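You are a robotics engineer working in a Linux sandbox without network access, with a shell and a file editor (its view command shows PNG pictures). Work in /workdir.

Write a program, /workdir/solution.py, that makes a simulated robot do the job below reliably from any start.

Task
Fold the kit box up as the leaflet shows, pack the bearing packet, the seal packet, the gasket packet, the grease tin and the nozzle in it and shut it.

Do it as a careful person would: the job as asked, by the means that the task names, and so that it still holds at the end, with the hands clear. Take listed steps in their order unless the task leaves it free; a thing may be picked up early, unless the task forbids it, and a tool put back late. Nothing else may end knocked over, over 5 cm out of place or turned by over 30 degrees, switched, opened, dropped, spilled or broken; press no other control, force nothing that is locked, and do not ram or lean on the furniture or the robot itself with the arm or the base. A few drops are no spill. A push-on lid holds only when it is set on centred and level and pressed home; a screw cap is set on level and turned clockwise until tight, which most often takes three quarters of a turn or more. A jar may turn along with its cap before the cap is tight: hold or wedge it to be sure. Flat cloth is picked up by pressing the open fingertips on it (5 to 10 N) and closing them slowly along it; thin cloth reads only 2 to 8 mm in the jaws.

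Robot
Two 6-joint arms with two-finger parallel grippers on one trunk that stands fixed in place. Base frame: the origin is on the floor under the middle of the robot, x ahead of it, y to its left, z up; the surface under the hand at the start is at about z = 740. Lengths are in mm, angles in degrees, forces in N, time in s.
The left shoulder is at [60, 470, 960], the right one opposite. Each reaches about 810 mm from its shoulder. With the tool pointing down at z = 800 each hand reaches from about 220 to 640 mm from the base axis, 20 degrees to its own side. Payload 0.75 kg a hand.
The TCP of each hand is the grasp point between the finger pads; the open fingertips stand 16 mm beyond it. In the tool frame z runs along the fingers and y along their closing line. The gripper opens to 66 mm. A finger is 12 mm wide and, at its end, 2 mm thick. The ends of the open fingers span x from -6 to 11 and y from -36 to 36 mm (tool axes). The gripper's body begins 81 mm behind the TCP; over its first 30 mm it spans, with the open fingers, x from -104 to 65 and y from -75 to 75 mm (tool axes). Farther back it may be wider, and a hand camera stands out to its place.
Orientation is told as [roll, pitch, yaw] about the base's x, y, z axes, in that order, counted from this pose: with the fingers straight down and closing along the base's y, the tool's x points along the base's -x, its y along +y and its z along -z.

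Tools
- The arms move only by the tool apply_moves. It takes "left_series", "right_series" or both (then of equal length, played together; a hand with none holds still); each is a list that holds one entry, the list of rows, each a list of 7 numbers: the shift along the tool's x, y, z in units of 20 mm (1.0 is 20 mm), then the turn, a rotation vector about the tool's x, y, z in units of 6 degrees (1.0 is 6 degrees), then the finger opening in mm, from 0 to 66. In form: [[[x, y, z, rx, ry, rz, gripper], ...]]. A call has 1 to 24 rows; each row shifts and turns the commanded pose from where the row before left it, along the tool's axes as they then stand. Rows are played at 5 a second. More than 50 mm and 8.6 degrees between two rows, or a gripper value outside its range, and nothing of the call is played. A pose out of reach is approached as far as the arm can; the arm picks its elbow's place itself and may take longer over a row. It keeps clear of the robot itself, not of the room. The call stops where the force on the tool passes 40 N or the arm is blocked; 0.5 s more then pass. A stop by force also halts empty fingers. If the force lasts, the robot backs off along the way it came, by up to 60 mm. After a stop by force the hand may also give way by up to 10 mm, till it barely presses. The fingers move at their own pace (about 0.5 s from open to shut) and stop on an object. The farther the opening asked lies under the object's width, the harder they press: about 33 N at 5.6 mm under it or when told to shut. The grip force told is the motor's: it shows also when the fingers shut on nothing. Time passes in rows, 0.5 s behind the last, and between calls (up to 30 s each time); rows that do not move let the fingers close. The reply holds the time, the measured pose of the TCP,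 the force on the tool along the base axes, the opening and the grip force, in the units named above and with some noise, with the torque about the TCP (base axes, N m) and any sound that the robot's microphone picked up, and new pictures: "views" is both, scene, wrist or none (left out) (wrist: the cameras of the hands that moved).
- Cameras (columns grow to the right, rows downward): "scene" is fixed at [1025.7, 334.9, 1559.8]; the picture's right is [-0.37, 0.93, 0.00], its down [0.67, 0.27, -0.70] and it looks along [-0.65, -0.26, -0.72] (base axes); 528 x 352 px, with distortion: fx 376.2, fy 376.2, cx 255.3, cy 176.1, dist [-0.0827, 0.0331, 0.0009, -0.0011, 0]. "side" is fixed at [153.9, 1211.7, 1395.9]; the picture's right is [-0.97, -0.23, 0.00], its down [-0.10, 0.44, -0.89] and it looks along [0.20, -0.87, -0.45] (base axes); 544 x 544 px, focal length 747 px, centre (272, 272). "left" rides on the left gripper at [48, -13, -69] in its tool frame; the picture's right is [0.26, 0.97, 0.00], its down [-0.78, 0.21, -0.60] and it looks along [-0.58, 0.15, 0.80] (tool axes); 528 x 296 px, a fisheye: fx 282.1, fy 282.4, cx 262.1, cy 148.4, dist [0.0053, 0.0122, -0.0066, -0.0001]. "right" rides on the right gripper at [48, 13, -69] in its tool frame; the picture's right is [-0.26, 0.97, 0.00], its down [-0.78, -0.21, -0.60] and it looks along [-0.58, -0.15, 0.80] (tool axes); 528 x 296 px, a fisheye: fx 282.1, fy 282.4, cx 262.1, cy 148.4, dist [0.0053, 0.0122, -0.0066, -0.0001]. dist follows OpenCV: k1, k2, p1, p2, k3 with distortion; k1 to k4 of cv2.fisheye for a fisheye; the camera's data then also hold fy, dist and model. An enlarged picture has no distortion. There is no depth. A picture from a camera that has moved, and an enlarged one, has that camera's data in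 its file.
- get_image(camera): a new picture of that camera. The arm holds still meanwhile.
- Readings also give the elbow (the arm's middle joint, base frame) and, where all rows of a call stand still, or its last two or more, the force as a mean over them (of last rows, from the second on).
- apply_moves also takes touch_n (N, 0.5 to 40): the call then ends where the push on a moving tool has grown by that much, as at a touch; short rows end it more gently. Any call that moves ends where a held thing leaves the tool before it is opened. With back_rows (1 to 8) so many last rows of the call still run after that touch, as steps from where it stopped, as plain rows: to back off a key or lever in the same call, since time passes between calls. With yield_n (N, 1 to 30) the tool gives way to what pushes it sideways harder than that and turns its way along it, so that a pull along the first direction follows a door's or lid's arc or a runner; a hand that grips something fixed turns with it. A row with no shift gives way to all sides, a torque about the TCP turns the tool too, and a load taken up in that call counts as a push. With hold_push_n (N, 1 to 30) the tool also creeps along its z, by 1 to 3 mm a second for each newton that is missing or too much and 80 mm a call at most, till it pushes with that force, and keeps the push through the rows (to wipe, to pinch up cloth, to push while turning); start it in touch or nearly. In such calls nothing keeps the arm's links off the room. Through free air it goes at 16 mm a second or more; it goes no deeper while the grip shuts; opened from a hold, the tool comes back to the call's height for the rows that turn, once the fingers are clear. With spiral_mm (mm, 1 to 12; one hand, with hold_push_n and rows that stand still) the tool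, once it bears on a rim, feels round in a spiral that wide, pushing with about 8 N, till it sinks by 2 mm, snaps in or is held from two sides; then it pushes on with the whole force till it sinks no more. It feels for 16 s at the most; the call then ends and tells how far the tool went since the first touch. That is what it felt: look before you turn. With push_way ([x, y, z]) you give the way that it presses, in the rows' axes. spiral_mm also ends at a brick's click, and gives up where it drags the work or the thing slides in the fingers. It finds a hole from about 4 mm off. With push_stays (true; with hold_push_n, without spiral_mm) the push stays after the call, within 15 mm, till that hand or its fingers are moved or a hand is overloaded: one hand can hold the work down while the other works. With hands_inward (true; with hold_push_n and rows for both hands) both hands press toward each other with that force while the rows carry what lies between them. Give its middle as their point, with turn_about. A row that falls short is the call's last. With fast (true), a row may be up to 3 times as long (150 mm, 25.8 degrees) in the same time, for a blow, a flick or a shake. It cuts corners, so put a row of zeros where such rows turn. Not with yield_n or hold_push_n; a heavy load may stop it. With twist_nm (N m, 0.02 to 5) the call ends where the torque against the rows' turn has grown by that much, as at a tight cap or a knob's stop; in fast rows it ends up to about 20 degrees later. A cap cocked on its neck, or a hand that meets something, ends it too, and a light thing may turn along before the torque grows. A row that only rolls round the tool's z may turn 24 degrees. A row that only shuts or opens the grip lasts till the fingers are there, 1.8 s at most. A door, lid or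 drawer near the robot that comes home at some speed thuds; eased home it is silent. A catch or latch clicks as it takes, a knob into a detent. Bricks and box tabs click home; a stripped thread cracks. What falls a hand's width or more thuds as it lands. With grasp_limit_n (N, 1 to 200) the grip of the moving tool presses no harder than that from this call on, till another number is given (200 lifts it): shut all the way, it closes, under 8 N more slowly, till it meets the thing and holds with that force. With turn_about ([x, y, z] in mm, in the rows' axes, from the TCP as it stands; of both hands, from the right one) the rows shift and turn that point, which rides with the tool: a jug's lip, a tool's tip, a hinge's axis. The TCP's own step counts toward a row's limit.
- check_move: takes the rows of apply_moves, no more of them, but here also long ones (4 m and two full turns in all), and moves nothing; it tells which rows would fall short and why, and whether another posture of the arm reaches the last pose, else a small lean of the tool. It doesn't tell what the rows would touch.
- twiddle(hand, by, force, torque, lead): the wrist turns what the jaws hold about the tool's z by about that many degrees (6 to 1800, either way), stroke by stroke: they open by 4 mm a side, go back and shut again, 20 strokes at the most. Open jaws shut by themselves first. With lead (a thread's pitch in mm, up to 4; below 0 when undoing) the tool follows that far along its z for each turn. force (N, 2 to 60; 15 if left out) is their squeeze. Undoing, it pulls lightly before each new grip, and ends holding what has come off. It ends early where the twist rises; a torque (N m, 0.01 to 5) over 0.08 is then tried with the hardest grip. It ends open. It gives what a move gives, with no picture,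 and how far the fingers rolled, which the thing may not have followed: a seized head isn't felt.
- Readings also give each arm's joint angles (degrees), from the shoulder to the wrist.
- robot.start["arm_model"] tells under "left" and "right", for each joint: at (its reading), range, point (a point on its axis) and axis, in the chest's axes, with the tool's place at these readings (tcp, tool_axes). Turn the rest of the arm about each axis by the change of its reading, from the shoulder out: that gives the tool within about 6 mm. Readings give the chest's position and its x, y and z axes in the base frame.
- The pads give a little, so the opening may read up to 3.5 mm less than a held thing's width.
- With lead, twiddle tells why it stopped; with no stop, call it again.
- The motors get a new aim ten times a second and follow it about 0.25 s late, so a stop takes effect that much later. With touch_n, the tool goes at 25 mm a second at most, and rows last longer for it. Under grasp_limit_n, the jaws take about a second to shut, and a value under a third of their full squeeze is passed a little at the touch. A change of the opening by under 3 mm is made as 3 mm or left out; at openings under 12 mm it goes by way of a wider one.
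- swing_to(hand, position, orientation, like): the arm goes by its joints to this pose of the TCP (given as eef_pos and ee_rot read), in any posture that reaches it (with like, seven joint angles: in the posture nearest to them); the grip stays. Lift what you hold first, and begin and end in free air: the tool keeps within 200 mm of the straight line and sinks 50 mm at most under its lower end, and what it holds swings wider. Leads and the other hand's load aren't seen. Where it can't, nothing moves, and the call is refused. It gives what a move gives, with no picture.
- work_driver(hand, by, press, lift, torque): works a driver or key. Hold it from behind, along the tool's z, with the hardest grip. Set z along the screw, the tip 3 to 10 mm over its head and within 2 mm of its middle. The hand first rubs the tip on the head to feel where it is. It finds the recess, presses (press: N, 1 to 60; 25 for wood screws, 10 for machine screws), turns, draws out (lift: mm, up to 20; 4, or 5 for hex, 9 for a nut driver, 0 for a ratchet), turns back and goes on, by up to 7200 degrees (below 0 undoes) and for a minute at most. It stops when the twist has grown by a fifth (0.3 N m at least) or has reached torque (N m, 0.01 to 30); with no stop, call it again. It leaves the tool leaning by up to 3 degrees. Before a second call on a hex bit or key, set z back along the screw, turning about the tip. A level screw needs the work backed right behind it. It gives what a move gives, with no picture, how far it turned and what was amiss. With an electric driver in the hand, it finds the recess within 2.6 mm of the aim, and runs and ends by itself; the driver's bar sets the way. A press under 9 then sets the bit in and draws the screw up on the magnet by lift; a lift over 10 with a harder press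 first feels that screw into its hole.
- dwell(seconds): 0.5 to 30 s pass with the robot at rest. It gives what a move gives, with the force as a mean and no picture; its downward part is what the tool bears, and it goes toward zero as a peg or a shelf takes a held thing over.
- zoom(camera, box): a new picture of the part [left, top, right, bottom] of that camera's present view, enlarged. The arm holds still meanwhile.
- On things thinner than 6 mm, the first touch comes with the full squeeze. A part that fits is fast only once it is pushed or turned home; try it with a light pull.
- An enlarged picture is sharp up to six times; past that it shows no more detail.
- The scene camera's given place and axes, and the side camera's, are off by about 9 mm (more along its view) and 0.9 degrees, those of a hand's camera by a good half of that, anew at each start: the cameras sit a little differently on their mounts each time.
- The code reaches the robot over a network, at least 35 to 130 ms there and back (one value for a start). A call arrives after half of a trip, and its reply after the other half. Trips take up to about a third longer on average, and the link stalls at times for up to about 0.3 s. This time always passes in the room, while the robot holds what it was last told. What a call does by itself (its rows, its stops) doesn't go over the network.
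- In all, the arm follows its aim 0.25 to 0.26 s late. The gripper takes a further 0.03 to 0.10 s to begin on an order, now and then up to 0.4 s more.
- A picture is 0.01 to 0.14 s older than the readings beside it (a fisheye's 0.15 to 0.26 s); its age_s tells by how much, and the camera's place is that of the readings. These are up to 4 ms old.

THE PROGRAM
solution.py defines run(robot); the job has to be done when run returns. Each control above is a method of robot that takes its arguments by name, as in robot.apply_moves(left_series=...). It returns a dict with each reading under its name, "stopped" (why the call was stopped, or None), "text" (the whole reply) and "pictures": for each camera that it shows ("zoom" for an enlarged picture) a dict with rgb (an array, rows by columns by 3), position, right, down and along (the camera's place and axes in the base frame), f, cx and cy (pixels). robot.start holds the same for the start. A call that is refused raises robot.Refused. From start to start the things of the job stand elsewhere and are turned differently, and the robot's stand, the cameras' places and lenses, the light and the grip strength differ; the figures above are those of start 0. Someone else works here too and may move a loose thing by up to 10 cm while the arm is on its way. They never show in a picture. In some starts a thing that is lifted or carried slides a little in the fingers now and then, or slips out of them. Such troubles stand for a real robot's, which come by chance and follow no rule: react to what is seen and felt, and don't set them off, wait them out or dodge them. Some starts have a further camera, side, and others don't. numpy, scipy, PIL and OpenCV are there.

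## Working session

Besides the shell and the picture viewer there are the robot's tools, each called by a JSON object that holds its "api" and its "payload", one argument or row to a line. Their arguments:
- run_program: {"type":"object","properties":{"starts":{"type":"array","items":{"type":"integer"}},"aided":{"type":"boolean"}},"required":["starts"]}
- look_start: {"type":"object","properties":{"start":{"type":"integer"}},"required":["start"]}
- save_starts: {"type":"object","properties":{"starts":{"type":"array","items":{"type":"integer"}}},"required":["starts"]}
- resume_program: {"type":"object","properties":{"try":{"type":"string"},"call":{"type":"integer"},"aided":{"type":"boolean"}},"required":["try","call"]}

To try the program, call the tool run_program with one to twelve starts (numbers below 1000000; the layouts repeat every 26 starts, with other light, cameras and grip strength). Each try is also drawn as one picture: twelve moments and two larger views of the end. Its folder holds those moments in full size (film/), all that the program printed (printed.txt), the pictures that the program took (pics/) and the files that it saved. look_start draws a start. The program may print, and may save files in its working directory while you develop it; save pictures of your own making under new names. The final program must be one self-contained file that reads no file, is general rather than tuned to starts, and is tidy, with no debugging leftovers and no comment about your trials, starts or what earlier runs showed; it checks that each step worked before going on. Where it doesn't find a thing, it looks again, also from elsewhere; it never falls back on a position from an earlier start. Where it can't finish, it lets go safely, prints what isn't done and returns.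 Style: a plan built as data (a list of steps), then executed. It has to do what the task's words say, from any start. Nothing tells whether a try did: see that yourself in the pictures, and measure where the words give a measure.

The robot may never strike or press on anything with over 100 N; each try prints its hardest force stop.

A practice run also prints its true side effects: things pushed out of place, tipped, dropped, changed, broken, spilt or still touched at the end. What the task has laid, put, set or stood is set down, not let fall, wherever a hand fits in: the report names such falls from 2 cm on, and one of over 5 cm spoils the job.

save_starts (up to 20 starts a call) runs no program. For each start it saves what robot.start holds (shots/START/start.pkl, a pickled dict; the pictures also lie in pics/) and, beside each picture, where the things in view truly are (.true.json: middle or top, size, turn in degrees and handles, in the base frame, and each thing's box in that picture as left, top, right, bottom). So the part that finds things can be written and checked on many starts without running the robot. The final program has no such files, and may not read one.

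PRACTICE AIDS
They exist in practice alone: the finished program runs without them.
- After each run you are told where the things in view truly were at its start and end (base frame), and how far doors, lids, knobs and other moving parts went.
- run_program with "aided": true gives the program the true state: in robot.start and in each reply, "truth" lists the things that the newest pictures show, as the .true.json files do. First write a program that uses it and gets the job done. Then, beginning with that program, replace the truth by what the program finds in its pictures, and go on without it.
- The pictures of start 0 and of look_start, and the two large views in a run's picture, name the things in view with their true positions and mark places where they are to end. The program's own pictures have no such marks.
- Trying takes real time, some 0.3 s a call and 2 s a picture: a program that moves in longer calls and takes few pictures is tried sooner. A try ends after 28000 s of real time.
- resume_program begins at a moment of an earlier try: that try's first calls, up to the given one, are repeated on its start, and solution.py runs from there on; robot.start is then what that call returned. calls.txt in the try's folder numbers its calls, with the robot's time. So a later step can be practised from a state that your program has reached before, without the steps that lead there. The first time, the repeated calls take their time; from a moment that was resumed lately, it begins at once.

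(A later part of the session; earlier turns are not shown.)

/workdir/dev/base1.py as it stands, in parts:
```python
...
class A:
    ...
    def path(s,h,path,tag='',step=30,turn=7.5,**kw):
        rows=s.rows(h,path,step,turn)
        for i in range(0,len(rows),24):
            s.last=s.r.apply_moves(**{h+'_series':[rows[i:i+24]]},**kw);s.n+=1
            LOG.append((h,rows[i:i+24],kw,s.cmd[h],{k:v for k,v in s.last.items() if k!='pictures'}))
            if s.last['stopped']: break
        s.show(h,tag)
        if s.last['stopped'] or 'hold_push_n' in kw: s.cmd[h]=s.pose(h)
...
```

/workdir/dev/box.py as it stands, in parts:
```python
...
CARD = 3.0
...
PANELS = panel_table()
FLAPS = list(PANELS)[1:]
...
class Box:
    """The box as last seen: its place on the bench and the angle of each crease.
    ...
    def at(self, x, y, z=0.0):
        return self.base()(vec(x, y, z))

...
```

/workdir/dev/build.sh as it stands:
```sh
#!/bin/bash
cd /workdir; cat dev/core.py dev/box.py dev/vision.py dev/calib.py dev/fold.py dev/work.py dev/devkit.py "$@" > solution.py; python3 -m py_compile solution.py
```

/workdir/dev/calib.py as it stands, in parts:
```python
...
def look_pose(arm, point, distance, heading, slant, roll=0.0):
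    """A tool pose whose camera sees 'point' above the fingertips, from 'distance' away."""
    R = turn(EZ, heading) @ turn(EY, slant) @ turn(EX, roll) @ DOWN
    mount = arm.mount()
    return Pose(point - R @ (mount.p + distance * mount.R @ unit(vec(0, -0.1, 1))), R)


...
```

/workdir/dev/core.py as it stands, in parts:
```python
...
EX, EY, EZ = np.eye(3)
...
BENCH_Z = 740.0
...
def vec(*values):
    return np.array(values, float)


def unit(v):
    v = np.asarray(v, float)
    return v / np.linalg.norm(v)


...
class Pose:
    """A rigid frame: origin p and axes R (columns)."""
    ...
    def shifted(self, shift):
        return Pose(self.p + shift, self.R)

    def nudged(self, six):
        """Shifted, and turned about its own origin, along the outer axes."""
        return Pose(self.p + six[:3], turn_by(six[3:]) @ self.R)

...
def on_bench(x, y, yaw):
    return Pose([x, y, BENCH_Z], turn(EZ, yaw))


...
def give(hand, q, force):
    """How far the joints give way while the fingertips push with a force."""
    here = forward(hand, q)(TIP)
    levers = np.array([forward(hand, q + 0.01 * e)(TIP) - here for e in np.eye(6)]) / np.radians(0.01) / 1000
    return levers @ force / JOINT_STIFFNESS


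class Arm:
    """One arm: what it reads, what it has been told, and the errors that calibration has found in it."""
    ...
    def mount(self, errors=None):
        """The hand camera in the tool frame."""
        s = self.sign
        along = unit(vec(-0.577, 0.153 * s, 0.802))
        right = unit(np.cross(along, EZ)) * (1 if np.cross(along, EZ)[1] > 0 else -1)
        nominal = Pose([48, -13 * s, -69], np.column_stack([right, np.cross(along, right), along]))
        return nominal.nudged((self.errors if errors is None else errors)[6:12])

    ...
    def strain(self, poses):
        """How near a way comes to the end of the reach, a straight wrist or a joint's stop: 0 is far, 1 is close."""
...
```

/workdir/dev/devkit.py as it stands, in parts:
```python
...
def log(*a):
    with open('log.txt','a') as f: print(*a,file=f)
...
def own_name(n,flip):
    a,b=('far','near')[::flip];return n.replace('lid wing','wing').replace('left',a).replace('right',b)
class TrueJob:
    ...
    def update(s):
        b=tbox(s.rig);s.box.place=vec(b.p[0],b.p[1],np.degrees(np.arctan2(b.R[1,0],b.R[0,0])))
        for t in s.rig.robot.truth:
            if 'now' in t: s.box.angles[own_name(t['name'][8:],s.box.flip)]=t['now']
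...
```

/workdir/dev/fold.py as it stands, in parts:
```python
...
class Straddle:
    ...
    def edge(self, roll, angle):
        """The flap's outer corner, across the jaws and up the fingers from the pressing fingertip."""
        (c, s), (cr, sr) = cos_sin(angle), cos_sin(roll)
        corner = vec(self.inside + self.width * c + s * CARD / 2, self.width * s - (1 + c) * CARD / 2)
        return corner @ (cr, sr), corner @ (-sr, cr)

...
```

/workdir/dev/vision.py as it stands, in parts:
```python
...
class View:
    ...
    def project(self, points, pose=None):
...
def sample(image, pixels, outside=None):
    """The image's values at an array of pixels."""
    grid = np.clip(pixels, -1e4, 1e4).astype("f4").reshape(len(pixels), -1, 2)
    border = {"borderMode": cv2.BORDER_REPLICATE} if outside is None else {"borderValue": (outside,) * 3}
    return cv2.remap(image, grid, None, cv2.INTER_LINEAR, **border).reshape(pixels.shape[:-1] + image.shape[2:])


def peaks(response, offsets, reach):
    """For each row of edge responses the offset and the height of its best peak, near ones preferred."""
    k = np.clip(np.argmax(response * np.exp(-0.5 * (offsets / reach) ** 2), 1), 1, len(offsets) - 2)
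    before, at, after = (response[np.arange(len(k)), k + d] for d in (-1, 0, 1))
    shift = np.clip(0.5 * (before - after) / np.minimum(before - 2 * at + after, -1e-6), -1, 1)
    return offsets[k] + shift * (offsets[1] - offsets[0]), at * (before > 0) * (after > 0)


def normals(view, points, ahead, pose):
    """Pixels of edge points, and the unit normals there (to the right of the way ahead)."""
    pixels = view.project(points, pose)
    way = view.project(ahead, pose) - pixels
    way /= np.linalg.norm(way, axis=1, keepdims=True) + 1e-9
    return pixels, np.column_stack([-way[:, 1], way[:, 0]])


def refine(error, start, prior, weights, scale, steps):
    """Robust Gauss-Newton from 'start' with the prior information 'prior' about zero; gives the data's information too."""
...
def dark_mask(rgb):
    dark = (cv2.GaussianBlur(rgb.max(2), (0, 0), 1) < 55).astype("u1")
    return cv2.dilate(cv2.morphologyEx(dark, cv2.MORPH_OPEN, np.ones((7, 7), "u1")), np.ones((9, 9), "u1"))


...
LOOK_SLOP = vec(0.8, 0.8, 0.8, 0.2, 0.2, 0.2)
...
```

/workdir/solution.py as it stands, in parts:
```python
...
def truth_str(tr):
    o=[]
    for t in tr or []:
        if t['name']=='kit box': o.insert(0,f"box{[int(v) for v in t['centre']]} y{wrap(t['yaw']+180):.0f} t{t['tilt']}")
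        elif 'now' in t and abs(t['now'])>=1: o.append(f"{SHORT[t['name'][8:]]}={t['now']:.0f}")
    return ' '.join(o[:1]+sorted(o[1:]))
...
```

```bash
cd /workdir; python3 - <<'E'
import pickle,glob
for f in sorted(glob.glob('runs/0[3-5]*/shots.pkl')):
    s=pickle.load(open(f,'rb'))
    print(f,len(s),[(x[0],x[1][0]) for x in s][:40])
E
cat shots/0/pics/000_scene.true.json | head -c 3000
```

```text
runs/030_start0/shots.pkl 0 []
runs/031_start0/shots.pkl 0 []
runs/032_start0/shots.pkl 12 [(43, 'l'), (56, 'l'), (68, 'l'), (82, 'l'), (94, 'l'), (108, 'l'), (120, 'l'), (134, 'l'), (149, 'l'), (164, 'l'), (178, 'l'), (192, 'l')]
runs/033_start0/shots.pkl 4 [(54, 'l'), (67, 'l'), (81, 'l'), (93, 'l')]
runs/034_start0/shots.pkl 4 [(53, 'l'), (68, 'l'), (82, 'l'), (94, 'l')]
runs/035_start0/shots.pkl 5 [(104, 'l'), (136, 'l'), (151, 'l'), (160, 'l'), (173, 'l')]
runs/036_start0/shots.pkl 2 [(232, 'l'), (248, 'l')]
runs/037_start0/shots.pkl 1 [(261, 'l')]
runs/038_start0/shots.pkl 0 []
runs/039_start0/shots.pkl 0 []
runs/040_start0/shots.pkl 7 [(189, 'l'), (204, 'l'), (213, 'l'), (257, 'l'), (271, 'l'), (284, 'l'), (296, 'l')]
runs/041_start0/shots.pkl 3 [(271, 'l'), (284, 'l'), (296, 'l')]
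runs/042_start0/shots.pkl 5 [(183, 'l'), (195, 'l'), (208, 'l'), (217, 'l'), (232, 'l')]
runs/043_start0/shots.pkl 9 [(183, 'l'), (195, 'l'), (207, 'l'), (216, 'l'), (231, 'l'), (275, 'l'), (290, 'l'), (304, 'l'), (318, 'l')]
runs/044_start0/shots.pkl 0 []
runs/045_start0/shots.pkl 0 []
runs/046_start0/shots.pkl 0 []
runs/047_start0/shots.pkl 0 []
runs/048_start0/shots.pkl 0 []
runs/049_start0/shots.pkl 0 []
runs/050_start0/shots.pkl 22 [(404, 'r'), (420, 'r'), (435, 'r'), (448, 'r'), (462, 'r'), (471, 'l'), (484, 'r'), (493, 'l'), (508, 'r'), (527, 'r'), (538, 'r'), (552, 'r'), (566, 'r'), (580, 'r'), (593, 'r'), (602, 'l'), (615, 'r'), (629, 'r'), (643, 'r'), (657, 'r'), (671, 'r'), (684, 'r')]
runs/051_start0/shots.pkl 14 [(525, 'r'), (537, 'r'), (552, 'r'), (565, 'r'), (580, 'r'), (590, 'l'), (602, 'r'), (615, 'r'), (628, 'r'), (642, 'r'), (655, 'r'), (668, 'r'), (678, 'l'), (690, 'r')]
runs/052_start0/shots.pkl 2 [(526, 'r'), (539, 'r')]
runs/053_start0/shots.pkl 6 [(527, 'r'), (540, 'r'), (549, 'l'), (562, 'r'), (571, 'l'), (590, 'r')]
runs/054_start0/shots.pkl 1 [(616, 'l')]
runs/055_start0/shots.pkl 0 []
runs/056_start0/shots.pkl 1 [(633, 'l')]
{"time_s": 0.0, "things": [{"name": "kit box", "centre": [395.0, 81.0, 741.0], "size": [173.0, 163.0, 3.0], "yaw": -178.0, "tilt": 0, "foot_top_z": [740.0, 743.0], "box": [221, 182, 297, 244]}, {"name": "bearing packet", "centre": [542.0, 337.0, 754.0], "size": [46.0, 46.0, 28.0], "yaw": 144.0, "tilt": 0, "foot_top_z": [740.0, 768.0], "box": [322, 269, 350, 297]}, {"name": "kit box inside", "top": [395.0, 80.0, 743.0], "size": [146.0, 126.0], "yaw": -178.0}, {"name": "seal packet", "centre": [380.0, 363.0, 753.0], "size": [40.0, 40.0, 26.0], "yaw": 2.0, "tilt": 0, "foot_top_z": [740.0, 766.0], "box": [351, 224, 371, 246]},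 {"name": "gasket packet", "centre": [480.0, 474.0, 749.0], "size": [52.0, 36.0, 18.0], "yaw": 61.0, "tilt": 0, "foot_top_z": [740.0, 758.0], "box": [383, 268, 411, 295]}, {"name": "grease tin", "centre": [295.0, -305.0, 751.0], "size": [43.0, 43.0, 22.0], "yaw": -36.0, "tilt": 0, "foot_top_z": [740.0, 762.0], "box": [155, 145, 169, 159]}, {"name": "nozzle", "centre": [463.0, -413.0, 755.0], "size": [34.0, 34.0, 30.0], "yaw": -95.0, "tilt": 0, "foot_top_z": [740.0, 770.0], "box": [98, 171, 110, 183]}, {"name": "kit box back wall", "centre": [398.0, -24.0, 741.0], "moves": "turns", "axis": [-1.0, -0.03, 0.0], "pivot": [398.0, 0.0, 741.0], "now": -0.0, "shut_open": [90.0, 0.0], "box": [205, 179, 245, 225]}, {"name": "kit box right back ear", "centre": [288.0, -26.0, 741.0], "handles": [[293.0, -46.0, 741.0]], "moves": "turns", "axis": [-1.0, -0.03, 0.0], "pivot": [287.0, 0.0, 741.0], "now": 0.0, "shut_open": [90.0, 0.0], "box": [230, 170, 251, 182]}, {"name": "kit box lid", "centre": [401.0, -124.0, 741.0], "moves": "turns", "axis": [-1.0, -0.03, 0.0], "pivot": [399.0, -47.0, 741.0], "now": 0.0, "shut_open": [90.0, 0.0], "box": [159, 167, 230, 219]}, {"name": "kit box right lid wing", "centre": [301.0, -130.0, 741.0], "handles": [[289.0, -141.0, 741.0]], "moves": "turns", "axis": [-0.03, 1.0, 0.0], "pivot": [319.0, -126.0, 741.0], "now": 0.0, "shut_open": [90.0, 0.0], "box": [188, 161, 229, 179]}, {"name": "kit box inner wall", "centre": [391.0, 240.0, 741.0], "handles": [[390.0, 255.0, 741.0]], "moves": "turns", "axis": [1.0, 0.03, 0.0], "pivot": [391.0, 217.0, 741.0], "now": 0.0, "shut_open": [90.0, 0.0], "box": [297, 202, 329, 252]}, {"name": "kit box right side", "centre": [285.0, 78.0, 741.0], "moves": "turns", "axis": [-0.03, 1.0, 0.0], "pivot": [309.0, 79.0, 741.0],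 "now": 0.0, "shut_open": [90.0, 0.0], "box": [246, 173, 299, 196]}, {"name": "kit box wall top", "centre": [392.0, 213.0, 741.0], "moves": "turns", "axis": [1.0, 0.03, 0.0], "pivot": [392.0, 210.0, 741.0], "now": -0.0, "shut_open": [90.0, 0.0], "box": [296, 202, 313, 249]}, {"name": "kit box left back ear", "centre": [508.0, -20.0, 741.0], "handles": [[499.0, -40.0, 741.0]], "moves": "turns", "axis": [-1.0, -0.03, 0.0], "pivot": [508.0, 6.0, 741.0], "now": 0.0, "shut_open": [90.0, 0.0], "box": [198, 221, 222, 239]}, {"name": "kit box front wall", "centre": [392.
```

```bash
cd /workdir; cat > tmp/shots.py <<'E'
import pickle,glob,sys,os,importlib.util,numpy as np,cv2
sp=importlib.util.spec_from_file_location('S','/workdir/solution.py');S=importlib.util.module_from_spec(sp);os.chdir('/tmp');sp.loader.exec_module(S);os.chdir('/workdir')
def load(run): return pickle.load(open(f'/workdir/runs/{run}/shots.pkl','rb'))
def mont(ims,out,n=3):
    h=max(i.shape[0] for i in ims);w=max(i.shape[1] for i in ims)
    M=np.zeros((h*((len(ims)+n-1)//n),w*n,3),'u1')
    for k,i in enumerate(ims): M[k//n*h:k//n*h+i.shape[0],k%n*w:k%n*w+i.shape[1]]=i
    cv2.imwrite(out,M[...,::-1])
E
python3 - <<'E'
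import sys;sys.path.insert(0,'tmp')
from shots import *
ims=[]
for run,ns in(('034_start0',(53,82)),('043_start0',(183,275,318)),('050_start0',(404,462,508)),('056_start0',(633,))):
    for s in load(run):
        if s[0] in ns: ims.append(s[2]['rgb']);print(run,s[0],S.truth_str(s[6]))
mont(ims,'tmp/m.png')
E
```

```text
034_start0 53 box[414, 20, 742] y-1 t0 RS=7
034_start0 82 box[442, 20, 742] y-2 t0 RS=38
043_start0 183 box[398, -3, 742] y0 t0 LS=70 RS=73
043_start0 275 box[407, 1, 742] y1 t0 LFE=77 LS=82 RBE=78 RFE=79 RS=83
043_start0 318 box[406, -12, 742] y0 t0 IW=59 LFE=77 LS=82 RBE=77 RFE=79 RS=83 WT=4
050_start0 404 box[426, -15, 742] y-1 t0 LBE=76 LS=89 LW=15 RBE=77 RS=89
050_start0 462 box[447, -5, 742] y1 t0 FL=87 LBE=76 LS=89 LW=15 RBE=77 RS=89
050_start0 508 box[426, -5, 742] y-2 t0 FL=87 FW=89 IW=93 LS=89 RBE=77 RS=89 RW=86 WT=86
056_start0 633 box[428, 1, 741] y-2 t0 FL=88 FW=89 IW=93 LID=8 RBE=87 RFE=90 RS=89 RW=86 WT=86
```

View /workdir/tmp/m.png

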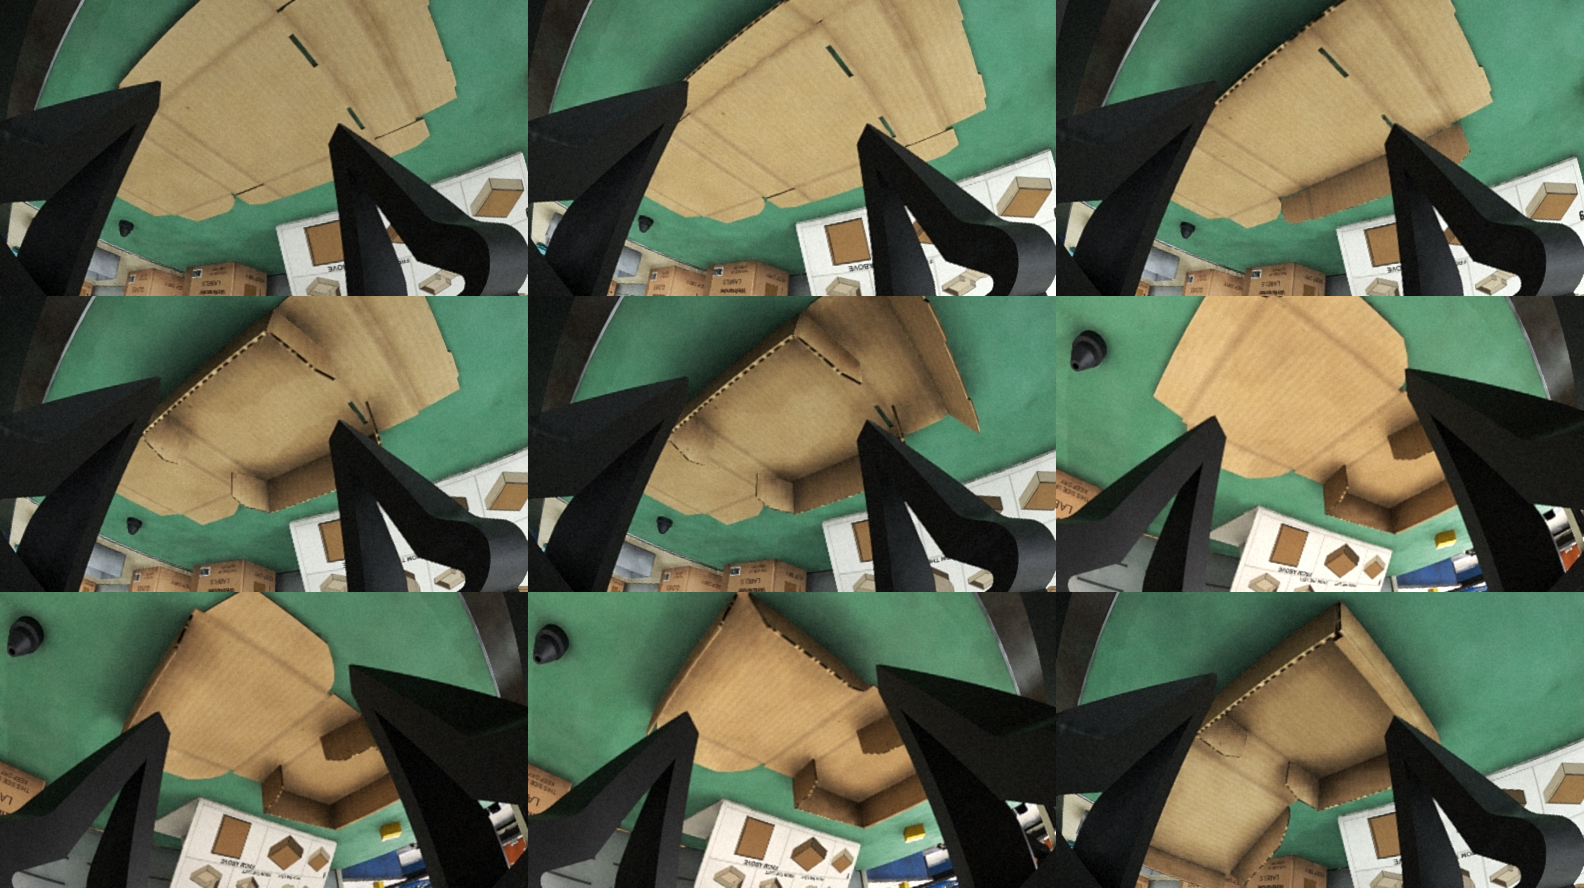

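```bash
cd /workdir; cat > dev/track.py <<'E'


# ---------------------------------------------------------------- following the box while it is folded

def blank_map():
    """For each half millimetre of the flat blank the number of the panel that lies there, else -1."""
    image = np.full((1100, 600), -1, "i2")
    for k, (_, _, _, outline) in enumerate(PANELS.values()):
        cv2.fillPoly(image, [np.round((np.array(outline) + (150, 340)) * 16).astype("i4")], k, shift=3)
    return image


BLANK_MAP = blank_map()


def panel_at(points):
    column, row = np.clip(np.round((points[..., :2] + (150, 340)) * 2), 0, (599, 1099)).astype(int).T
    return BLANK_MAP[row, column]


def panel_edges():
    """Points round all panels of the flat blank: the panel's number, the point, the way along, the way out, and if it's a cut edge."""
    rows = []
    for k, (name, (parent, _, _, outline)) in enumerate(PANELS.items()):
        corners = [vec(x, y, CARD / 2) for x, y in outline]
        turning = np.sign(cv2.contourArea(np.array(outline, "f4"), True))
        joined = [j for j, (other, entry) in enumerate(PANELS.items()) if other == parent or entry[0] == name]
        for a, b in zip(corners, corners[1:] + corners[:1]):
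            count, along = int(np.linalg.norm(b - a) / 4), unit(b - a) * turning
            for share in (np.arange(count) + 0.5) / max(count, 1):
                point, out = a + (b - a) * share, np.cross(along, EZ)
                rows.append((k, point, along, out, panel_at(point + out) not in joined))
    return [np.array(column) for column in zip(*rows)]


EDGE_PANEL, EDGE_POINT, EDGE_ALONG, EDGE_OUT, EDGE_CUT = panel_edges()


def stacked(box):
    frames = box.frames().values()
    return np.array([frame.p for frame in frames]), np.array([frame.R for frame in frames])


def carried_by(frames, panels, points, as_ways=False):
    return np.einsum("nij,nj->ni", frames[1][panels], points) + (0 if as_ways else frames[0][panels])


def first_card(frames, eye, points):
    """How far beyond each point the ray from the eye first meets card; negative where the point is hidden."""
    span = np.linalg.norm(points - eye, axis=1)
    nearest = np.full(len(points), 1e4)
    for k, (origin, axes) in enumerate(zip(*frames)):
        start, rays = (eye - origin) @ axes, (points - eye) @ axes
        share = (CARD / 2 - start[2]) / (rays[:, 2] + 1e-9)
        met = (panel_at(start + share[:, None] * rays) == k) & (share > 0)
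        nearest = np.where(met, np.minimum(nearest, (share - 1) * span), nearest)
    return nearest


class Sight(View):
    """A hand camera's picture, prepared for finding the card's edges."""

    def __init__(self, picture, pose):
        super().__init__(picture, pose)
        red, green, _ = np.moveaxis(cv2.GaussianBlur(self.rgb.astype("f4"), (0, 0), 0.7), -1, 0)
        tint = (red - green) / (red + green + 20)
        self.hidden = dark_mask(self.rgb).astype("f4")
        bench, card = np.median(tint[tint < -0.08]), np.median(tint[(tint > 0.03) & (self.hidden == 0)])
        self.card = np.clip((tint - bench) / (card - bench), 0, 1).astype("f4")
        light = np.log(red + green + 40)
        rough = np.hypot(cv2.Sobel(light, -1, 1, 0), cv2.Sobel(light, -1, 0, 1))
        self.rough = (cv2.GaussianBlur(np.minimum(rough, 1), (0, 0), 1.3) - cv2.GaussianBlur(np.minimum(rough, 1), (0, 0), 5))

    def edges(self, frames, pose, chosen=slice(None)):
        """The edges in sight: their panels, their points in the blank, pixels, outward normals, and which have the bench behind."""
        panels, flat = EDGE_PANEL[chosen], EDGE_POINT[chosen]
        points = carried_by(frames, panels, flat)
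        along, out = (carried_by(frames, panels, ways[chosen], True) for ways in (EDGE_ALONG, EDGE_OUT))
        back = pose.p - points
        back /= np.linalg.norm(back, axis=1, keepdims=True)
        facing, rim = np.sum(back * frames[1][panels, :, 2], 1), np.sum(back * out, 1)
        aside = np.cross(along, back)
        aside *= np.sign(np.sum(aside * out, 1) + 1e-9)[:, None] / np.linalg.norm(aside, axis=1, keepdims=True)
        behind = first_card(frames, pose.p, points + 3.5 * aside)
        bare = behind > 5e3
        height = CARD / 2 * np.sign(facing) * np.where(rim < 0, 1, np.where(bare, -1, 0))
        flat = flat + height[:, None] * EZ
        points = carried_by(frames, panels, flat)
        pixels, normal = normals(self, points, points + along, pose)
        normal *= np.sign(np.sum(normal * (self.project(points + aside, pose) - pixels), 1))[:, None]
        seen = (bare | (EDGE_CUT[chosen] & (behind > 5))) & (first_card(frames, pose.p, points - 2 * aside) > -6)
        seen &= sample(self.hidden, pixels, 1) == 0
        return panels[seen], flat[seen], pixels[seen], normal[seen], bare[seen]

    def responses(self, pixels, normal, bare, offsets, blur=1.5):
        """How much the picture looks like such an edge, from 0 to 1, at these offsets along the normals."""
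        grid = pixels[:, None] + offsets[:, None] * normal[:, None]
        step = sample(self.card, grid - blur * normal[:, None]) - sample(self.card, grid + blur * normal[:, None])
        return np.where(bare[:, None], 1.15 * step, sample(self.rough, grid) / 0.25) * (sample(self.hidden, grid, 1) == 0)

    def agreement(self, frames, pose, chosen=slice(None)):
        """For each edge point in sight, how well the picture bears it out."""
        _, _, pixels, normal, bare = self.edges(frames, pose, chosen)
        if len(pixels) == 0:
            return np.zeros(0)
        return np.clip(self.responses(pixels, normal, bare, vec(-1, 0, 1)).max(1), 0, 1) - np.where(bare, 0.4, 0.3)


def find_box(box, sights, reach, swing):
    """Where within 'reach' mm and 'swing' degrees the box's shadow shape best covers the card in the pictures."""
    step = 2.5
    xs, ys = np.meshgrid(*[np.arange(-370 - reach, 370 + reach + 1, step)] * 2, indexing="ij")
    middle, half = box.at(0, -70)[:2], int(370 / step)
    ground = np.dstack([xs + middle[0], ys + middle[1], xs * 0 + BENCH_Z])
    tops = [sample((2 * sight.card - 1) * (1 - sight.hidden), sight.project(ground), 0) for sight in sights]
    best = (-np.inf,)
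    for yaw in np.arange(-swing, swing + 1, 3.0):
        turned, score = Box(box.place + (0, 0, yaw), box.angles), 0
        for sight, top in zip(sights, tops):
            shape, eye = np.zeros((2 * half + 1,) * 2, "u1"), sight.pose.p
            for name, frame in turned.frames().items():
                corners = frame([(x, y, CARD / 2) for x, y in PANELS[name][3]])
                corners = eye + (corners - eye) * (eye[2] - BENCH_Z) / np.maximum(eye[2] - corners[:, 2:], 20)
                cv2.fillPoly(shape, [np.round(((corners[:, 1::-1] - middle[::-1]) / step + half) * 8).astype("i4")], 1, shift=3)
            inner = shape - 0.7 * cv2.erode(shape, np.ones((15, 15), "u1"))
            rim = cv2.dilate(shape, np.ones((15, 15), "u1")) - shape
            score = score + cv2.matchTemplate(top, (inner - rim).astype("f4"), cv2.TM_CCORR)
        i, j = np.unravel_index(np.argmax(score), score.shape)
        if score[i, j] > best[0]:
            best = (score[i, j], turned.place + (i * step - reach, j * step - reach, 0))
    return Box(best[1], box.angles)


def fit_box(box, sights, doubts, reaches):
    """Lay the box's edges on the pictures; the angles named in 'doubts' and the cameras may give. Gives the box and the cameras."""
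    names = list(doubts)
    prior = np.diag(np.r_[30, 30, 10, list(doubts.values()), np.tile(LOOK_SLOP, len(sights))] ** -2.0)

    def state(x):
        angles = {name: box.angles[name] + change for name, change in zip(names, x[3:])}
        return (Box(box.place + x[:3], {**box.angles, **angles}),
                [sight.pose.nudged(six) for sight, six in zip(sights, x[3 + len(names):].reshape(-1, 6))])

    x = np.zeros(len(prior))
    for reach in reaches:
        now, poses = state(x)
        frames, marks, weights = stacked(now), [], []
        for sight, pose in zip(sights, poses):
            panels, flat, pixels, normal, bare = sight.edges(frames, pose)
            offsets = np.arange(-reach - 1, reach + 1.1, 0.5)
            shift, height = peaks(sight.responses(pixels, normal, bare, offsets), offsets, reach)
            marks.append((panels, flat, pixels + shift[:, None] * normal, normal))
            weights.append((height > 0.4) * np.where(bare, 0.3, 0.12 * (reach < 6)))

        def error(y):
            moved, cameras = state(y)
            laid = stacked(moved)
            return np.concatenate([np.sum((sight.project(carried_by(laid, panels, flat), camera) - found) * normal, 1)
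                                   for sight, camera, (panels, flat, found, normal) in zip(sights, cameras, marks)])

        x, _, _ = refine(error, x, prior, np.concatenate(weights), max(reach / 4, 0.7), [0.05] * len(x))
    return state(x)


def carried_panels(name):
    return [name] + [each for child, entry in PANELS.items() if entry[0] == name for each in carried_panels(child)]


def scan_flap(box, sights, poses, name, angles):
    """For each of these angles of a crease, how well the pictures bear out the panels that it carries."""
    chosen = np.isin(EDGE_PANEL, [list(PANELS).index(each) for each in carried_panels(name)])
    scores = []
    for angle in angles:
        frames = stacked(Box(box.place, {**box.angles, name: angle}))
        scores.append(sum(sight.agreement(frames, pose, chosen).sum() for sight, pose in zip(sights, poses)))
    return np.array(scores)


def track_box(box, sights, worked, reach=60, swing=9):
    """The box in new pictures, after the flaps named in 'worked' were handled; with the share of its edges that were found."""
    box = find_box(box, sights, reach, swing)
    for reaches in ((10, 6, 3), (4, 3)):
        box, poses = fit_box(box, sights, {}, reaches)
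        for name in worked:
            angles = np.arange(-6, 112, 2.0)
            box.angles[name] = angles[np.argmax(scan_flap(box, sights, poses, name, angles))]
    box, poses = fit_box(box, sights, {name: 6 if name in worked else 2 if box.angles[name] > 2 else 0.5 for name in FLAPS}, (4, 3, 2))
    found = np.concatenate([sight.agreement(stacked(box), pose) for sight, pose in zip(sights, poses)])
    return box, np.mean(found > 0), poses
E
sed -i 's#dev/calib.py dev/fold.py#dev/calib.py dev/track.py dev/fold.py#' dev/build.sh; dev/build.sh
cat >> tmp/shots.py <<'E'
def draw(sight,box,pose,sc=1):
    im=cv2.resize(sight.rgb,None,fx=sc,fy=sc,interpolation=cv2.INTER_CUBIC)
    _,_,px,n,bare=sight.edges(S.stacked(box),pose)
    for p,b in zip(px,bare): cv2.circle(im,tuple(np.round(((p+.5)*sc-.5)*8).astype(int)),6,(255,0,0) if b else (0,80,255),-1,cv2.LINE_AA,3)
    return im
def truth_angles(tr,flip=1): return {S.own_name(t['name'][8:],flip):t['now'] for t in tr if 'now' in t}
def truth_place(tr,gauge):
    t={t['name']:t for t in tr}['kit box'];b=gauge*S.on_bench(t['centre'][0],t['centre'][1],t['yaw']+180)
    return S.vec(b.p[0],b.p[1],np.degrees(np.arctan2(b.R[1,0],b.R[0,0])))
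AB={n:''.join(w[0] for w in n.split()).upper() for n in S.FLAPS};AB.update({'front wall':'FW','far wing':'Fw','near wing':'Nw','lid':'LID'})
E
cat > tmp/t.py <<'E'
import sys,time;sys.path.insert(0,'/workdir/tmp')
from shots import *
gauge=S.Pose(*pickle.load(open('runs/043_start0/ck_sides.pkl','rb'))[4]['gauge'])
ims=[];rng=np.random.default_rng(0)
seqs=[('032_start0',{},['far side','near side']),('034_start0',{},['near side']),('035_start0',{'near side':73},['far side','far wing']),
 ('043_start0',{'near side':73,'far side':66,'far wing':15},['far side','near side','near front ear','far front ear','near back ear','far back ear','inner wall']),
 ('050_start0',pickle.load(open('runs/049_start0/ck_x.pkl','rb'))[4]['angles'],['lid flap','near wing','far wing'])]
for run,a0,worked in seqs:
    box=S.Box([400,0,0],{**dict.fromkeys(S.FLAPS,0.0),**a0})
    for n,h,p,c,t,w,tr in load(run):
        if w<60 or t[0][2]<830: continue
        tp=truth_place(tr,gauge);ta=truth_angles(tr)
        box.place=tp+rng.normal(size=3)*(12,12,2)
        s=S.Sight(p,S.Pose(*c));t0=time.time()
        box,share,poses=S.track_box(box,[s],worked)
        print(run[:3],n,h[0],(box.place-tp).round(1),round(share,2),' '.join(f"{AB[k]}={box.angles[k]:.0f}/{ta.get(k,np.nan):.0f}" for k in S.FLAPS if k in worked and (box.angles[k]>2 or ta.get(k,0)>2) or abs(box.angles[k]-ta.get(k,box.angles[k]))>3),f'{time.time()-t0:.1f}s')
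        if (run[:3],n) in[('034',82),('043',231),('043',318),('050',508)]: ims.append(draw(s,box,poses[0],1.5))
mont(ims,'tmp/m.png',2)
E
python3 tmp/t.py
```

```text
032 43 l [ 1.5  0.9 -0.2] 0.97 NS=-2/16 0.8s
032 56 l [ 1.   0.7 -0.2] 0.96 NS=29/32 0.7s
032 68 l [-0.4  0.5 -0. ] 0.74 NS=73/65 0.6s
032 82 l [0.3 1.  0.1] 0.96 NS=75/76 0.7s
032 94 l [0.3 1.1 0.6] 0.9 NS=78/76 0.8s
032 108 l [0.9 0.7 0.3] 0.96 NS=76/76 0.7s
032 120 l [0.  1.3 0.7] 0.96 NS=60/76 0.7s
032 134 l [0.6 1.  0.2] 0.96 FS=2/3 NS=60/76 0.7s
032 149 l [-0.1  0.8  0.2] 0.85 FS=16/16 NS=52/75 0.8s
032 164 l [0.8 1.  0.2] 0.88 FS=29/30 NS=56/75 0.7s
032 178 l [-0.1  0.1  0.4] 0.95 FS=56/54 NS=60/75 0.8s
032 192 l [0.4 0.3 0.6] 0.68 FS=73/71 NS=83/75 0.7s
034 53 l [0.3 0.9 0.3] 0.96 NS=-6/7 0.4s
034 68 l [ 0.4  0.1 -0.1] 0.97 NS=21/24 0.4s
034 82 l [0.4 0.6 0.6] 0.96 NS=36/38 0.4s
034 94 l [0.4 0.3 0.6] 0.88 NS=76/73 0.4s
035 104 l [1.  1.2 0.3] 0.97  0.7s
035 136 l [15.6 -0.3  4.6] 0.41 FS=9/33 0.7s
035 151 l [17.   0.3  5.5] 0.39 FS=16/63 0.6s
035 160 l [20.4  1.3 -0. ] 0.38 FS=98/63 0.7s
035 173 l [4.2 1.4 0.6] 0.68 FS=35/70 Fw=6/nan 0.8s
043 183 l [1.1 1.  0.5] 0.94 FS=70/70 NS=74/73 NBE=-6/0 1.7s
043 195 l [0.5 0.1 0.7] 0.81 FS=79/78 NS=79/72 NBE=-6/0 1.5s
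043 207 l [0.8 0.4 0.7] 0.95 FS=83/82 NS=54/72 NFE=-6/-0 NBE=-6/0 1.6s
043 216 l [-0.   0.1  0.7] 0.96 FS=82/82 NS=73/72 NFE=-6/-0 1.6s
043 231 l [0.4 0.7 0.1] 0.97 FS=82/82 NS=81/82 1.6s
043 275 l [ 0.1  0.2 -0. ] 0.88 FS=82/82 FFE=77/77 FBE=75/nan NS=83/83 NFE=81/79 NBE=73/78 1.6s
043 290 l [0.3 0.7 1. ] 0.89 IW=16/14 FS=82/82 FFE=78/77 FBE=75/nan NS=84/83 NFE=81/79 NBE=76/77 1.6s
043 304 l [ 0.9 -0.4  0.4] 0.9 IW=33/30 FS=82/82 FFE=78/77 FBE=76/nan NS=83/83 NFE=81/79 NBE=75/77 1.6s
043 318 l [ 2.4 -6.3  0.8] 0.79 WT=0/4 IW=51/59 FS=84/82 FFE=70/77 FBE=81/nan NS=80/83 NFE=72/79 NBE=98/77 1.6s
050 404 r [-0.7 -0.6  0.1] 0.98 Fw=16/15 Nw=3/0 0.8s
050 420 r [-0.7  1.1  0.2] 0.98 LF=30/34 Fw=15/15 Nw=-3/0 0.8s
050 435 r [-0.8  0.8 -0.2] 1.0 LF=86/87 Fw=15/15 1.1s
050 448 r [-1.1  1.   0.1] 0.99 LF=86/87 Fw=15/15 1.1s
050 462 r [-1.   0.9 -0.1] 0.99 LF=87/87 Fw=17/15 0.8s
050 471 l [ 1.  -0.1  0.8] 0.93 WT=82/86 LF=87/87 Fw=16/nan 0.8s
050 484 r [-0.2  1.2  0.6] 0.98 WT=81/86 LF=87/87 Fw=17/nan Nw=37/36 0.8s
050 493 l [ 0.7 -0.1  0.7] 0.96 WT=81/86 LF=90/87 Fw=15/nan 0.8s
050 508 r [0.1 0.5 0.7] 0.99 WT=80/86 LF=87/87 Fw=16/nan Nw=86/86 0.8s
050 527 r [-0.1  0.8  0.8] 0.98 WT=79/86 LF=87/87 Fw=43/nan Nw=84/86 0.8s
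050 538 r [-0.1  0.8  0.2] 0.99 WT=78/86 LF=87/87 Fw=51/nan Nw=86/86 0.9s
050 552 r [0.2 1.6 0. ] 0.99 WT=77/86 LF=87/87 Fw=65/nan Nw=85/86 1.2s
050 566 r [ 0.3  1.2 -0. ] 0.98 WT=77/86 LF=87/87 Fw=63/nan Nw=85/86 1.0s
050 580 r [-0.4  0.3  0.5] 0.98 WT=77/86 LF=87/87 Fw=61/nan Nw=86/86 0.8s
050 593 r [0.1 1.1 0.8] 0.99 WT=77/86 LF=87/87 Fw=61/nan Nw=85/86 0.9s
050 602 l [0.3 0.6 0.7] 0.95 WT=77/86 LF=91/87 Fw=50/nan 0.9s
050 615 r [-0.6  1.7  0.6] 1.0 WT=76/86 LF=87/87 Fw=50/nan Nw=85/86 1.2s
050 629 r [0.  1.  0.3] 0.99 WT=76/86 LF=87/87 Fw=63/nan Nw=86/86 1.0s
050 643 r [0.7 1.  0.1] 0.99 WT=76/86 LF=87/87 Fw=63/nan Nw=85/86 1.0s
050 657 r [ 0.8  1.4 -0.2] 1.0 WT=76/86 LF=87/87 Fw=63/nan Nw=86/86 1.0s
050 671 r [0.7 1.  0.5] 1.0 WT=76/86 LF=87/87 Fw=60/nan Nw=86/86 0.8s
050 684 r [0.1 1.  0.5] 0.98 WT=76/86 LF=87/87 Fw=53/nan Nw=85/86 0.8s
```

```bash
cd /workdir; cat > tmp/views.py <<'E'
import sys,time,itertools;sys.path.insert(0,'/workdir/tmp')
from shots import *
which=sys.argv[1]
hand='left' if which=='tray' else 'right'
sh=[s for s in load('043_start0')+load('050_start0') if s[1]==hand and s[5]>60]
sight=S.Sight(sh[0][2],S.Pose(*sh[0][3]))
sight.hidden=(np.median([S.dark_mask(s[2]['rgb']) for s in sh],0)>0.5).astype('f4');sight.hidden[:4]=sight.hidden[-4:]=1
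arm=S.Arm(hand);Z=dict.fromkeys(S.FLAPS,0.0)
up={'near side':83,'far side':83};ears={**up,**{f'{a} {b} ear':78 for a in('near','far') for b in('front','back')}}
tray={**ears,'front wall':89,'wall top':86,'inner wall':93}
if which=='tray':
    states=[({'near side':a,'far side':a},['near side','far side']) for a in(4,20,40,65,82)]+[({**ears,'inner wall':a},['inner wall']) for a in(4,25,55)]+[(ears,['near front ear','far front ear']),({**ears,'front wall':45,'inner wall':55,'wall top':4},['front wall','inner wall'])]
    ys=(-20,20,60)
else:
    states=[({**tray,'lid flap':a,'near wing':a,'far wing':a},['lid flap','near wing','far wing']) for a in(4,20,40,65,86)]+[(tray,['near back ear','far back ear'])]
    ys=(-220,-180,-140)
C=[]
for x,y,d,hd,sl in itertools.product((-60,-30,0,30),ys,(290,350),(15,-15,-45,-75,-105,-135),(-25,-10,5)):
    b=S.Box([400,0,0]);pose=S.look_pose(arm,b.at(x,y),d,hd*arm.sign,sl)
    if arm.strain([pose,pose.shifted([25,-20*arm.sign,0])])>0.8 or pose.p[0]<200: continue
    cam=pose*arm.mount();v=[]
    for a,names in states:
        b=S.Box([400,0,0],{**Z,**a});fr=S.stacked(b);pn,fl,px,n,bare=sight.edges(fr,cam)
        w=np.where(bare,1,.3)
        def J(b2): return np.sum((sight.project(S.carried_by(S.stacked(b2),pn,fl),cam)-px)*n,1)
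        Jp=np.column_stack([J(S.Box(b.place+e,b.angles)) for e in np.eye(3)])
        for nm in names:
            j=J(S.Box(b.place,{**b.angles,nm:b.angles[nm]+1}));v.append(np.sum(w*j*j))
        v.append(np.linalg.eigvalsh((Jp[:,:2]*w[:,None]).T@Jp[:,:2])[0]/10) if a is states[0][0] or a is states[-1][0] else 0
    C.append(((x,y,d,hd,sl),pose.p.round(),np.array(v)))
V=np.array([c[2] for c in C]);print(len(C))
f=lambda v:np.mean(1/(v+.05),-1)
for i in np.argsort(f(V))[:5]: print(C[i][0],C[i][1],V[i].round(1))
P=f(V[:,None]+V[None]);o=np.argsort(P,None)[:12:2]
for k in o:
    i,j=divmod(k,len(C));print(C[i][:2],C[j][:2],P[i,j].round(3),(V[i]+V[j]).round(0))
E
python3 tmp/views.py tray & python3 tmp/views.py lid > tmp/o2; wait; cat tmp/o2
```

```text
313
(-60, 60, 290, -135, -25) [437. 193. 862.] [ 13.7   3.4   4.2   8.4   2.3   2.5   9.7   1.5  30.6   7.1  44.1   5.7  10.9  23.    3.8   2.  174.    2.6   9.8]
(-60, 20, 290, -135, -25) [437. 153. 862.] [ 13.9   3.4   1.9   8.2   1.    2.7   8.    0.9  36.    6.5  56.9   2.2   7.1  35.3   6.1   3.5 266.2   7.1  16.2]
(-30, 60, 290, -135, -25) [467. 193. 862.] [ 13.    1.8   5.1   8.4   3.7   2.9  16.4   0.7  35.1   4.5  13.5   6.5  12.4  14.1   3.8   1.5 150.3   2.6   5.4]
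(-60, 20, 290, -105, -25) [358. 184. 862.] [  6.3  10.3   2.5   2.7   4.7   2.4   0.8  11.9   3.   26.    8.6   2.2  17.3  28.6   2.4   3.6 185.5   2.6   6.6]
(-60, 60, 350, -135, -25) [466. 233. 896.] [  9.8   1.6   3.    5.5   3.2   1.6  12.    1.4  25.9   5.8  28.8   3.5  16.5  14.9   2.5   1.2 104.7   1.8   5.6]
((-60, 60, 290, -135, -25), array([437., 193., 862.])) ((0, 60, 290, -15, -25), array([236.,  78., 862.])) 0.056 [ 35.  18.   8.  52.  13.  71.  14.  18.  31.  15.  45.  10.  13.  26.  10.  10. 270.  35.  17.]
((-30, 60, 290, -135, -25), array([467., 193., 862.])) ((0, 60, 290, -15, -25), array([236.,  78., 862.])) 0.059 [ 34.  17.   9.  52.  14.  72.  21.  17.  35.  12.  14.  10.  14.  17.  10.  10. 246.  35.  12.]
((0, 60, 290, -15, -25), array([236.,  78., 862.])) ((-30, 20, 290, -135, -25), array([467., 153., 862.])) 0.06 [ 33.  16.   6.  51.  13.  72.  22.  17.  48.  11.  21.   6.  12.  45.  12.  11. 297.  37.  17.]
((30, 60, 290, -15, -25), array([266.,  78., 862.])) ((-60, 60, 290, -135, -25), array([437., 193., 862.])) 0.06 [ 14.  19.   6.   9.  13.  78.  14.  24.  31.  22.  45.  11.  13.  27.  12.  11. 294.  41.  20.]
((-60, 20, 350, -135, -25), array([466., 193., 896.])) ((0, 60, 290, -15, -25), array([236.,  78., 862.])) 0.061 [ 31.  16.   6.  49.  13.  70.  19.  18.  35.  14.  42.   7.  14.  18.  10.  10. 255.  37.  17.]
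((-60, 20, 290, -135, -25), array([437., 153., 862.])) ((0, 60, 290, -15, -25), array([236.,  78., 862.])) 0.061 [ 35.  18.   6.  52.  12.  71.  13.  17.  36.  14.  58.   6.   9.  39.  13.  12. 362.  40.  23.]
396
(-60, -180, 290, -105, -25) [ 358. -344.  862.] [ 6.1  3.   4.4  4.8 18.1  1.7  1.9 36.2  2.   0.6 11.5  6.7  1.6  6.  13.   4.1  0.3  0.5  4.3]
(-30, -180, 290, -105, -25) [ 388. -344.  862.] [ 3.9  2.3  3.2  4.8 18.7  1.6  1.4 33.5  0.8  0.8  9.8  2.1  2.2  5.6  9.7  3.9  0.4  0.4  4.2]
(30, -140, 290, -75, -25) [ 363. -291.  862.] [ 1.4  1.4  3.9  2.8  3.9  0.7  2.2 12.4  1.6  0.9 29.8 10.1  0.8  9.9 16.7  3.   0.4  1.   2.6]
(30, -180, 290, 15, -25) [ 279. -113.  862.] [ 2.6  5.3  5.   4.8  1.6 12.   3.2  0.8 21.8  1.2  0.6 10.3  0.2  1.6  5.8  1.2  8.5  2.   4.8]
(30, -180, 290, -75, -25) [ 363. -331.  862.] [ 4.1  0.9  3.   3.9 11.9  1.1  2.  24.2  3.1  0.8 14.2  7.3  0.5  7.3  8.   2.6  0.3  0.7  3.8]
((-60, -220, 290, -135, -25), array([ 437., -353.,  862.])) ((30, -140, 290, 15, -25), array([279., -73., 862.])) 0.105 [ 6. 10.  7. 12. 19. 13.  5. 36. 19.  6. 13. 10. 12.  7.  8. 18.  8.  7. 11.]
((30, -140, 290, -15, -25), array([ 266., -158.,  862.])) ((-60, -220, 290, -135, -25), array([ 437., -353.,  862.])) 0.115 [10.  6.  7. 10. 20. 14.  5. 36. 31.  6. 14. 11. 12. 11.  8. 17.  4.  3. 10.]
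((-30, -220, 290, -135, -25), array([ 467., -353.,  862.])) ((30, -140, 290, 15, -25), array([279., -73., 862.])) 0.117 [ 7. 10.  6. 12. 14. 13.  6. 28. 19.  8. 12. 10. 11.  7.  7.  3.  8.  7. 12.]
((-30, -180, 290, -135, -25), array([ 467., -313.,  862.])) ((30, -140, 290, 15, -25), array([279., -73., 862.])) 0.118 [ 4.  9.  6. 11.  9. 13.  6. 22. 19. 10.  7.  9. 20.  7.  7.  7.  9.  7. 11.]
((30, -180, 290, 15, -25), array([ 279., -113.,  862.])) ((-60, -220, 290, -135, -25), array([ 437., -353.,  862.])) 0.119 [ 7. 10.  7. 10. 20. 15.  5. 36. 23.  6. 13. 11. 12.  8.  9. 18.  9.  2. 10.]
((-60, -220, 290, -135, -25), array([ 437., -353.,  862.])) ((30, -140, 290, 15, -10), array([315., -83., 900.])) 0.119 [ 6.  6.  6. 12. 19.  7.  4. 36. 11.  5. 13. 18. 13.  7. 10. 19.  6.  6. 12.]
```

```bash
cd /workdir
python3 - <<'E'
import json,numpy as np,glob
for s in range(26):
    T={}
    for f in glob.glob(f'shots/{s}/pics/*.true.json'):
        for t in json.load(open(f))['things']: T[t['name']]=t
    b=T['kit box'];o=f"{s:2} box {b['centre'][0]:.0f},{b['centre'][1]:.0f},{(b['yaw']+360)%360-180:.0f} |"
    for n in('bearing packet','seal packet','gasket packet','grease tin','nozzle'):
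        if n in T:
            c=T[n]['centre'];d=np.hypot(c[0]-60,abs(c[1])-470);o+=f" {n[:2]} {c[0]:.0f},{c[1]:.0f}"+(f"(r{d:.0f})" if d>585 else '')
        else: o+=f' {n[:2]} ?'
    ex=[n for n in T if not n.startswith('kit box') and n not in('bearing packet','seal packet','gasket packet','grease tin','nozzle')]
    print(o,ex or '',{tuple(T[n]['size']) for n in T if 'packet' in n}=={(46,46,28),(40,40,26),(52,36,18)} or 'SZ')
E
```

```text
 0 box 395,81,2 | be 542,337 se 380,363 ga 480,474 gr 295,-305 no 463,-413  True
 1 box 414,128,24 | be 665,352(r616) se 365,356 ga 541,308 gr 656,-299(r620) no 434,-235  True
 2 box 395,45,24 | be 448,333 se 535,347 ga 323,309 gr 635,-231(r623) no 328,-231  True
 3 box 424,19,2 | be 369,285 se 592,396 ga 522,373 gr 415,-393 no 500,-419  True
 4 box 395,112,-31 | be 508,351 se 455,434 ga 272,361 gr 447,-289 no 287,-249  True
 5 box 472,83,4 | be 448,432 se 708,240(r688) ga 370,349 gr 381,-286 no 606,-236(r594)  True
 6 box 417,29,2 | be 303,379 se 483,292 ga 298,456 gr 280,-314 no 444,-349  True
 7 box 483,64,-26 | be 449,368 se 687,334(r642) ga 559,312 gr 576,-328 no 346,-302  True
 8 box 424,88,8 | be 319,383 se 433,351 ga 527,358 gr 358,-279 no 441,-342  True
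 9 box 497,-33,3 | be 509,336 se 373,320 ga 474,425 gr 565,-466 no 446,-521  True
10 box 354,15,-39 | be 295,320 se 542,386 ga 466,311 gr 468,-243 no 434,-328  True
11 box 427,133,16 | be 450,354 se 593,314 ga 666,351(r618) gr 291,-223 no 391,-281  True
12 box 464,75,-13 | be 339,305 se 342,458 ga 568,330 gr 405,-417 no 329,-293  True
13 box 399,117,21 | be 358,362 se 492,478 ga 659,321(r617) gr 343,-266 no 409,-373  True
14 box 458,108,-29 | be 498,407 se 609,315 ga 393,468 gr 378,-279 no 496,-278  True
15 box 408,25,143 | be 299,398 se 346,284 ga 464,389 gr 456,-274 no 368,-249  True
16 box 444,106,-12 | be 448,350 se 533,371 ga 637,247(r619) gr 495,-290 no 573,-237  True
17 box 476,-178,173 | be 448,353 se 646,195(r647) ga 737,253(r711) gr 371,-440 no 446,-493  True
18 box 389,74,-5 | be 493,339 se 358,287 ga 349,404 gr 542,-396 no 398,-307  True
19 box 414,96,14 | be 558,330 se 331,320 ga 493,421 gr 322,-245 no 578,-301  True
20 box 389,91,10 | be 332,443 se 441,527 ga 515,318 gr 500,-297 no 331,-239  True
21 box 406,25,-37 | be 356,310 se 592,371 ga 528,269 gr 344,-320 no 483,-403  True
22 box 448,67,11 | be 353,448 se 424,388 ga 325,352 gr 377,-294 no 483,-348  True
23 box 425,76,3 | be 579,450 se 313,428 ga 511,373 gr 365,-310 no 512,-375  True
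24 box 345,45,-24 | be 283,408 se 368,389 ga 482,331 gr 336,-327 no 459,-208  True
25 box 468,-27,12 | be 588,370 se 657,276(r628) ga 475,310 gr 488,-467 no 305,-510  True
```

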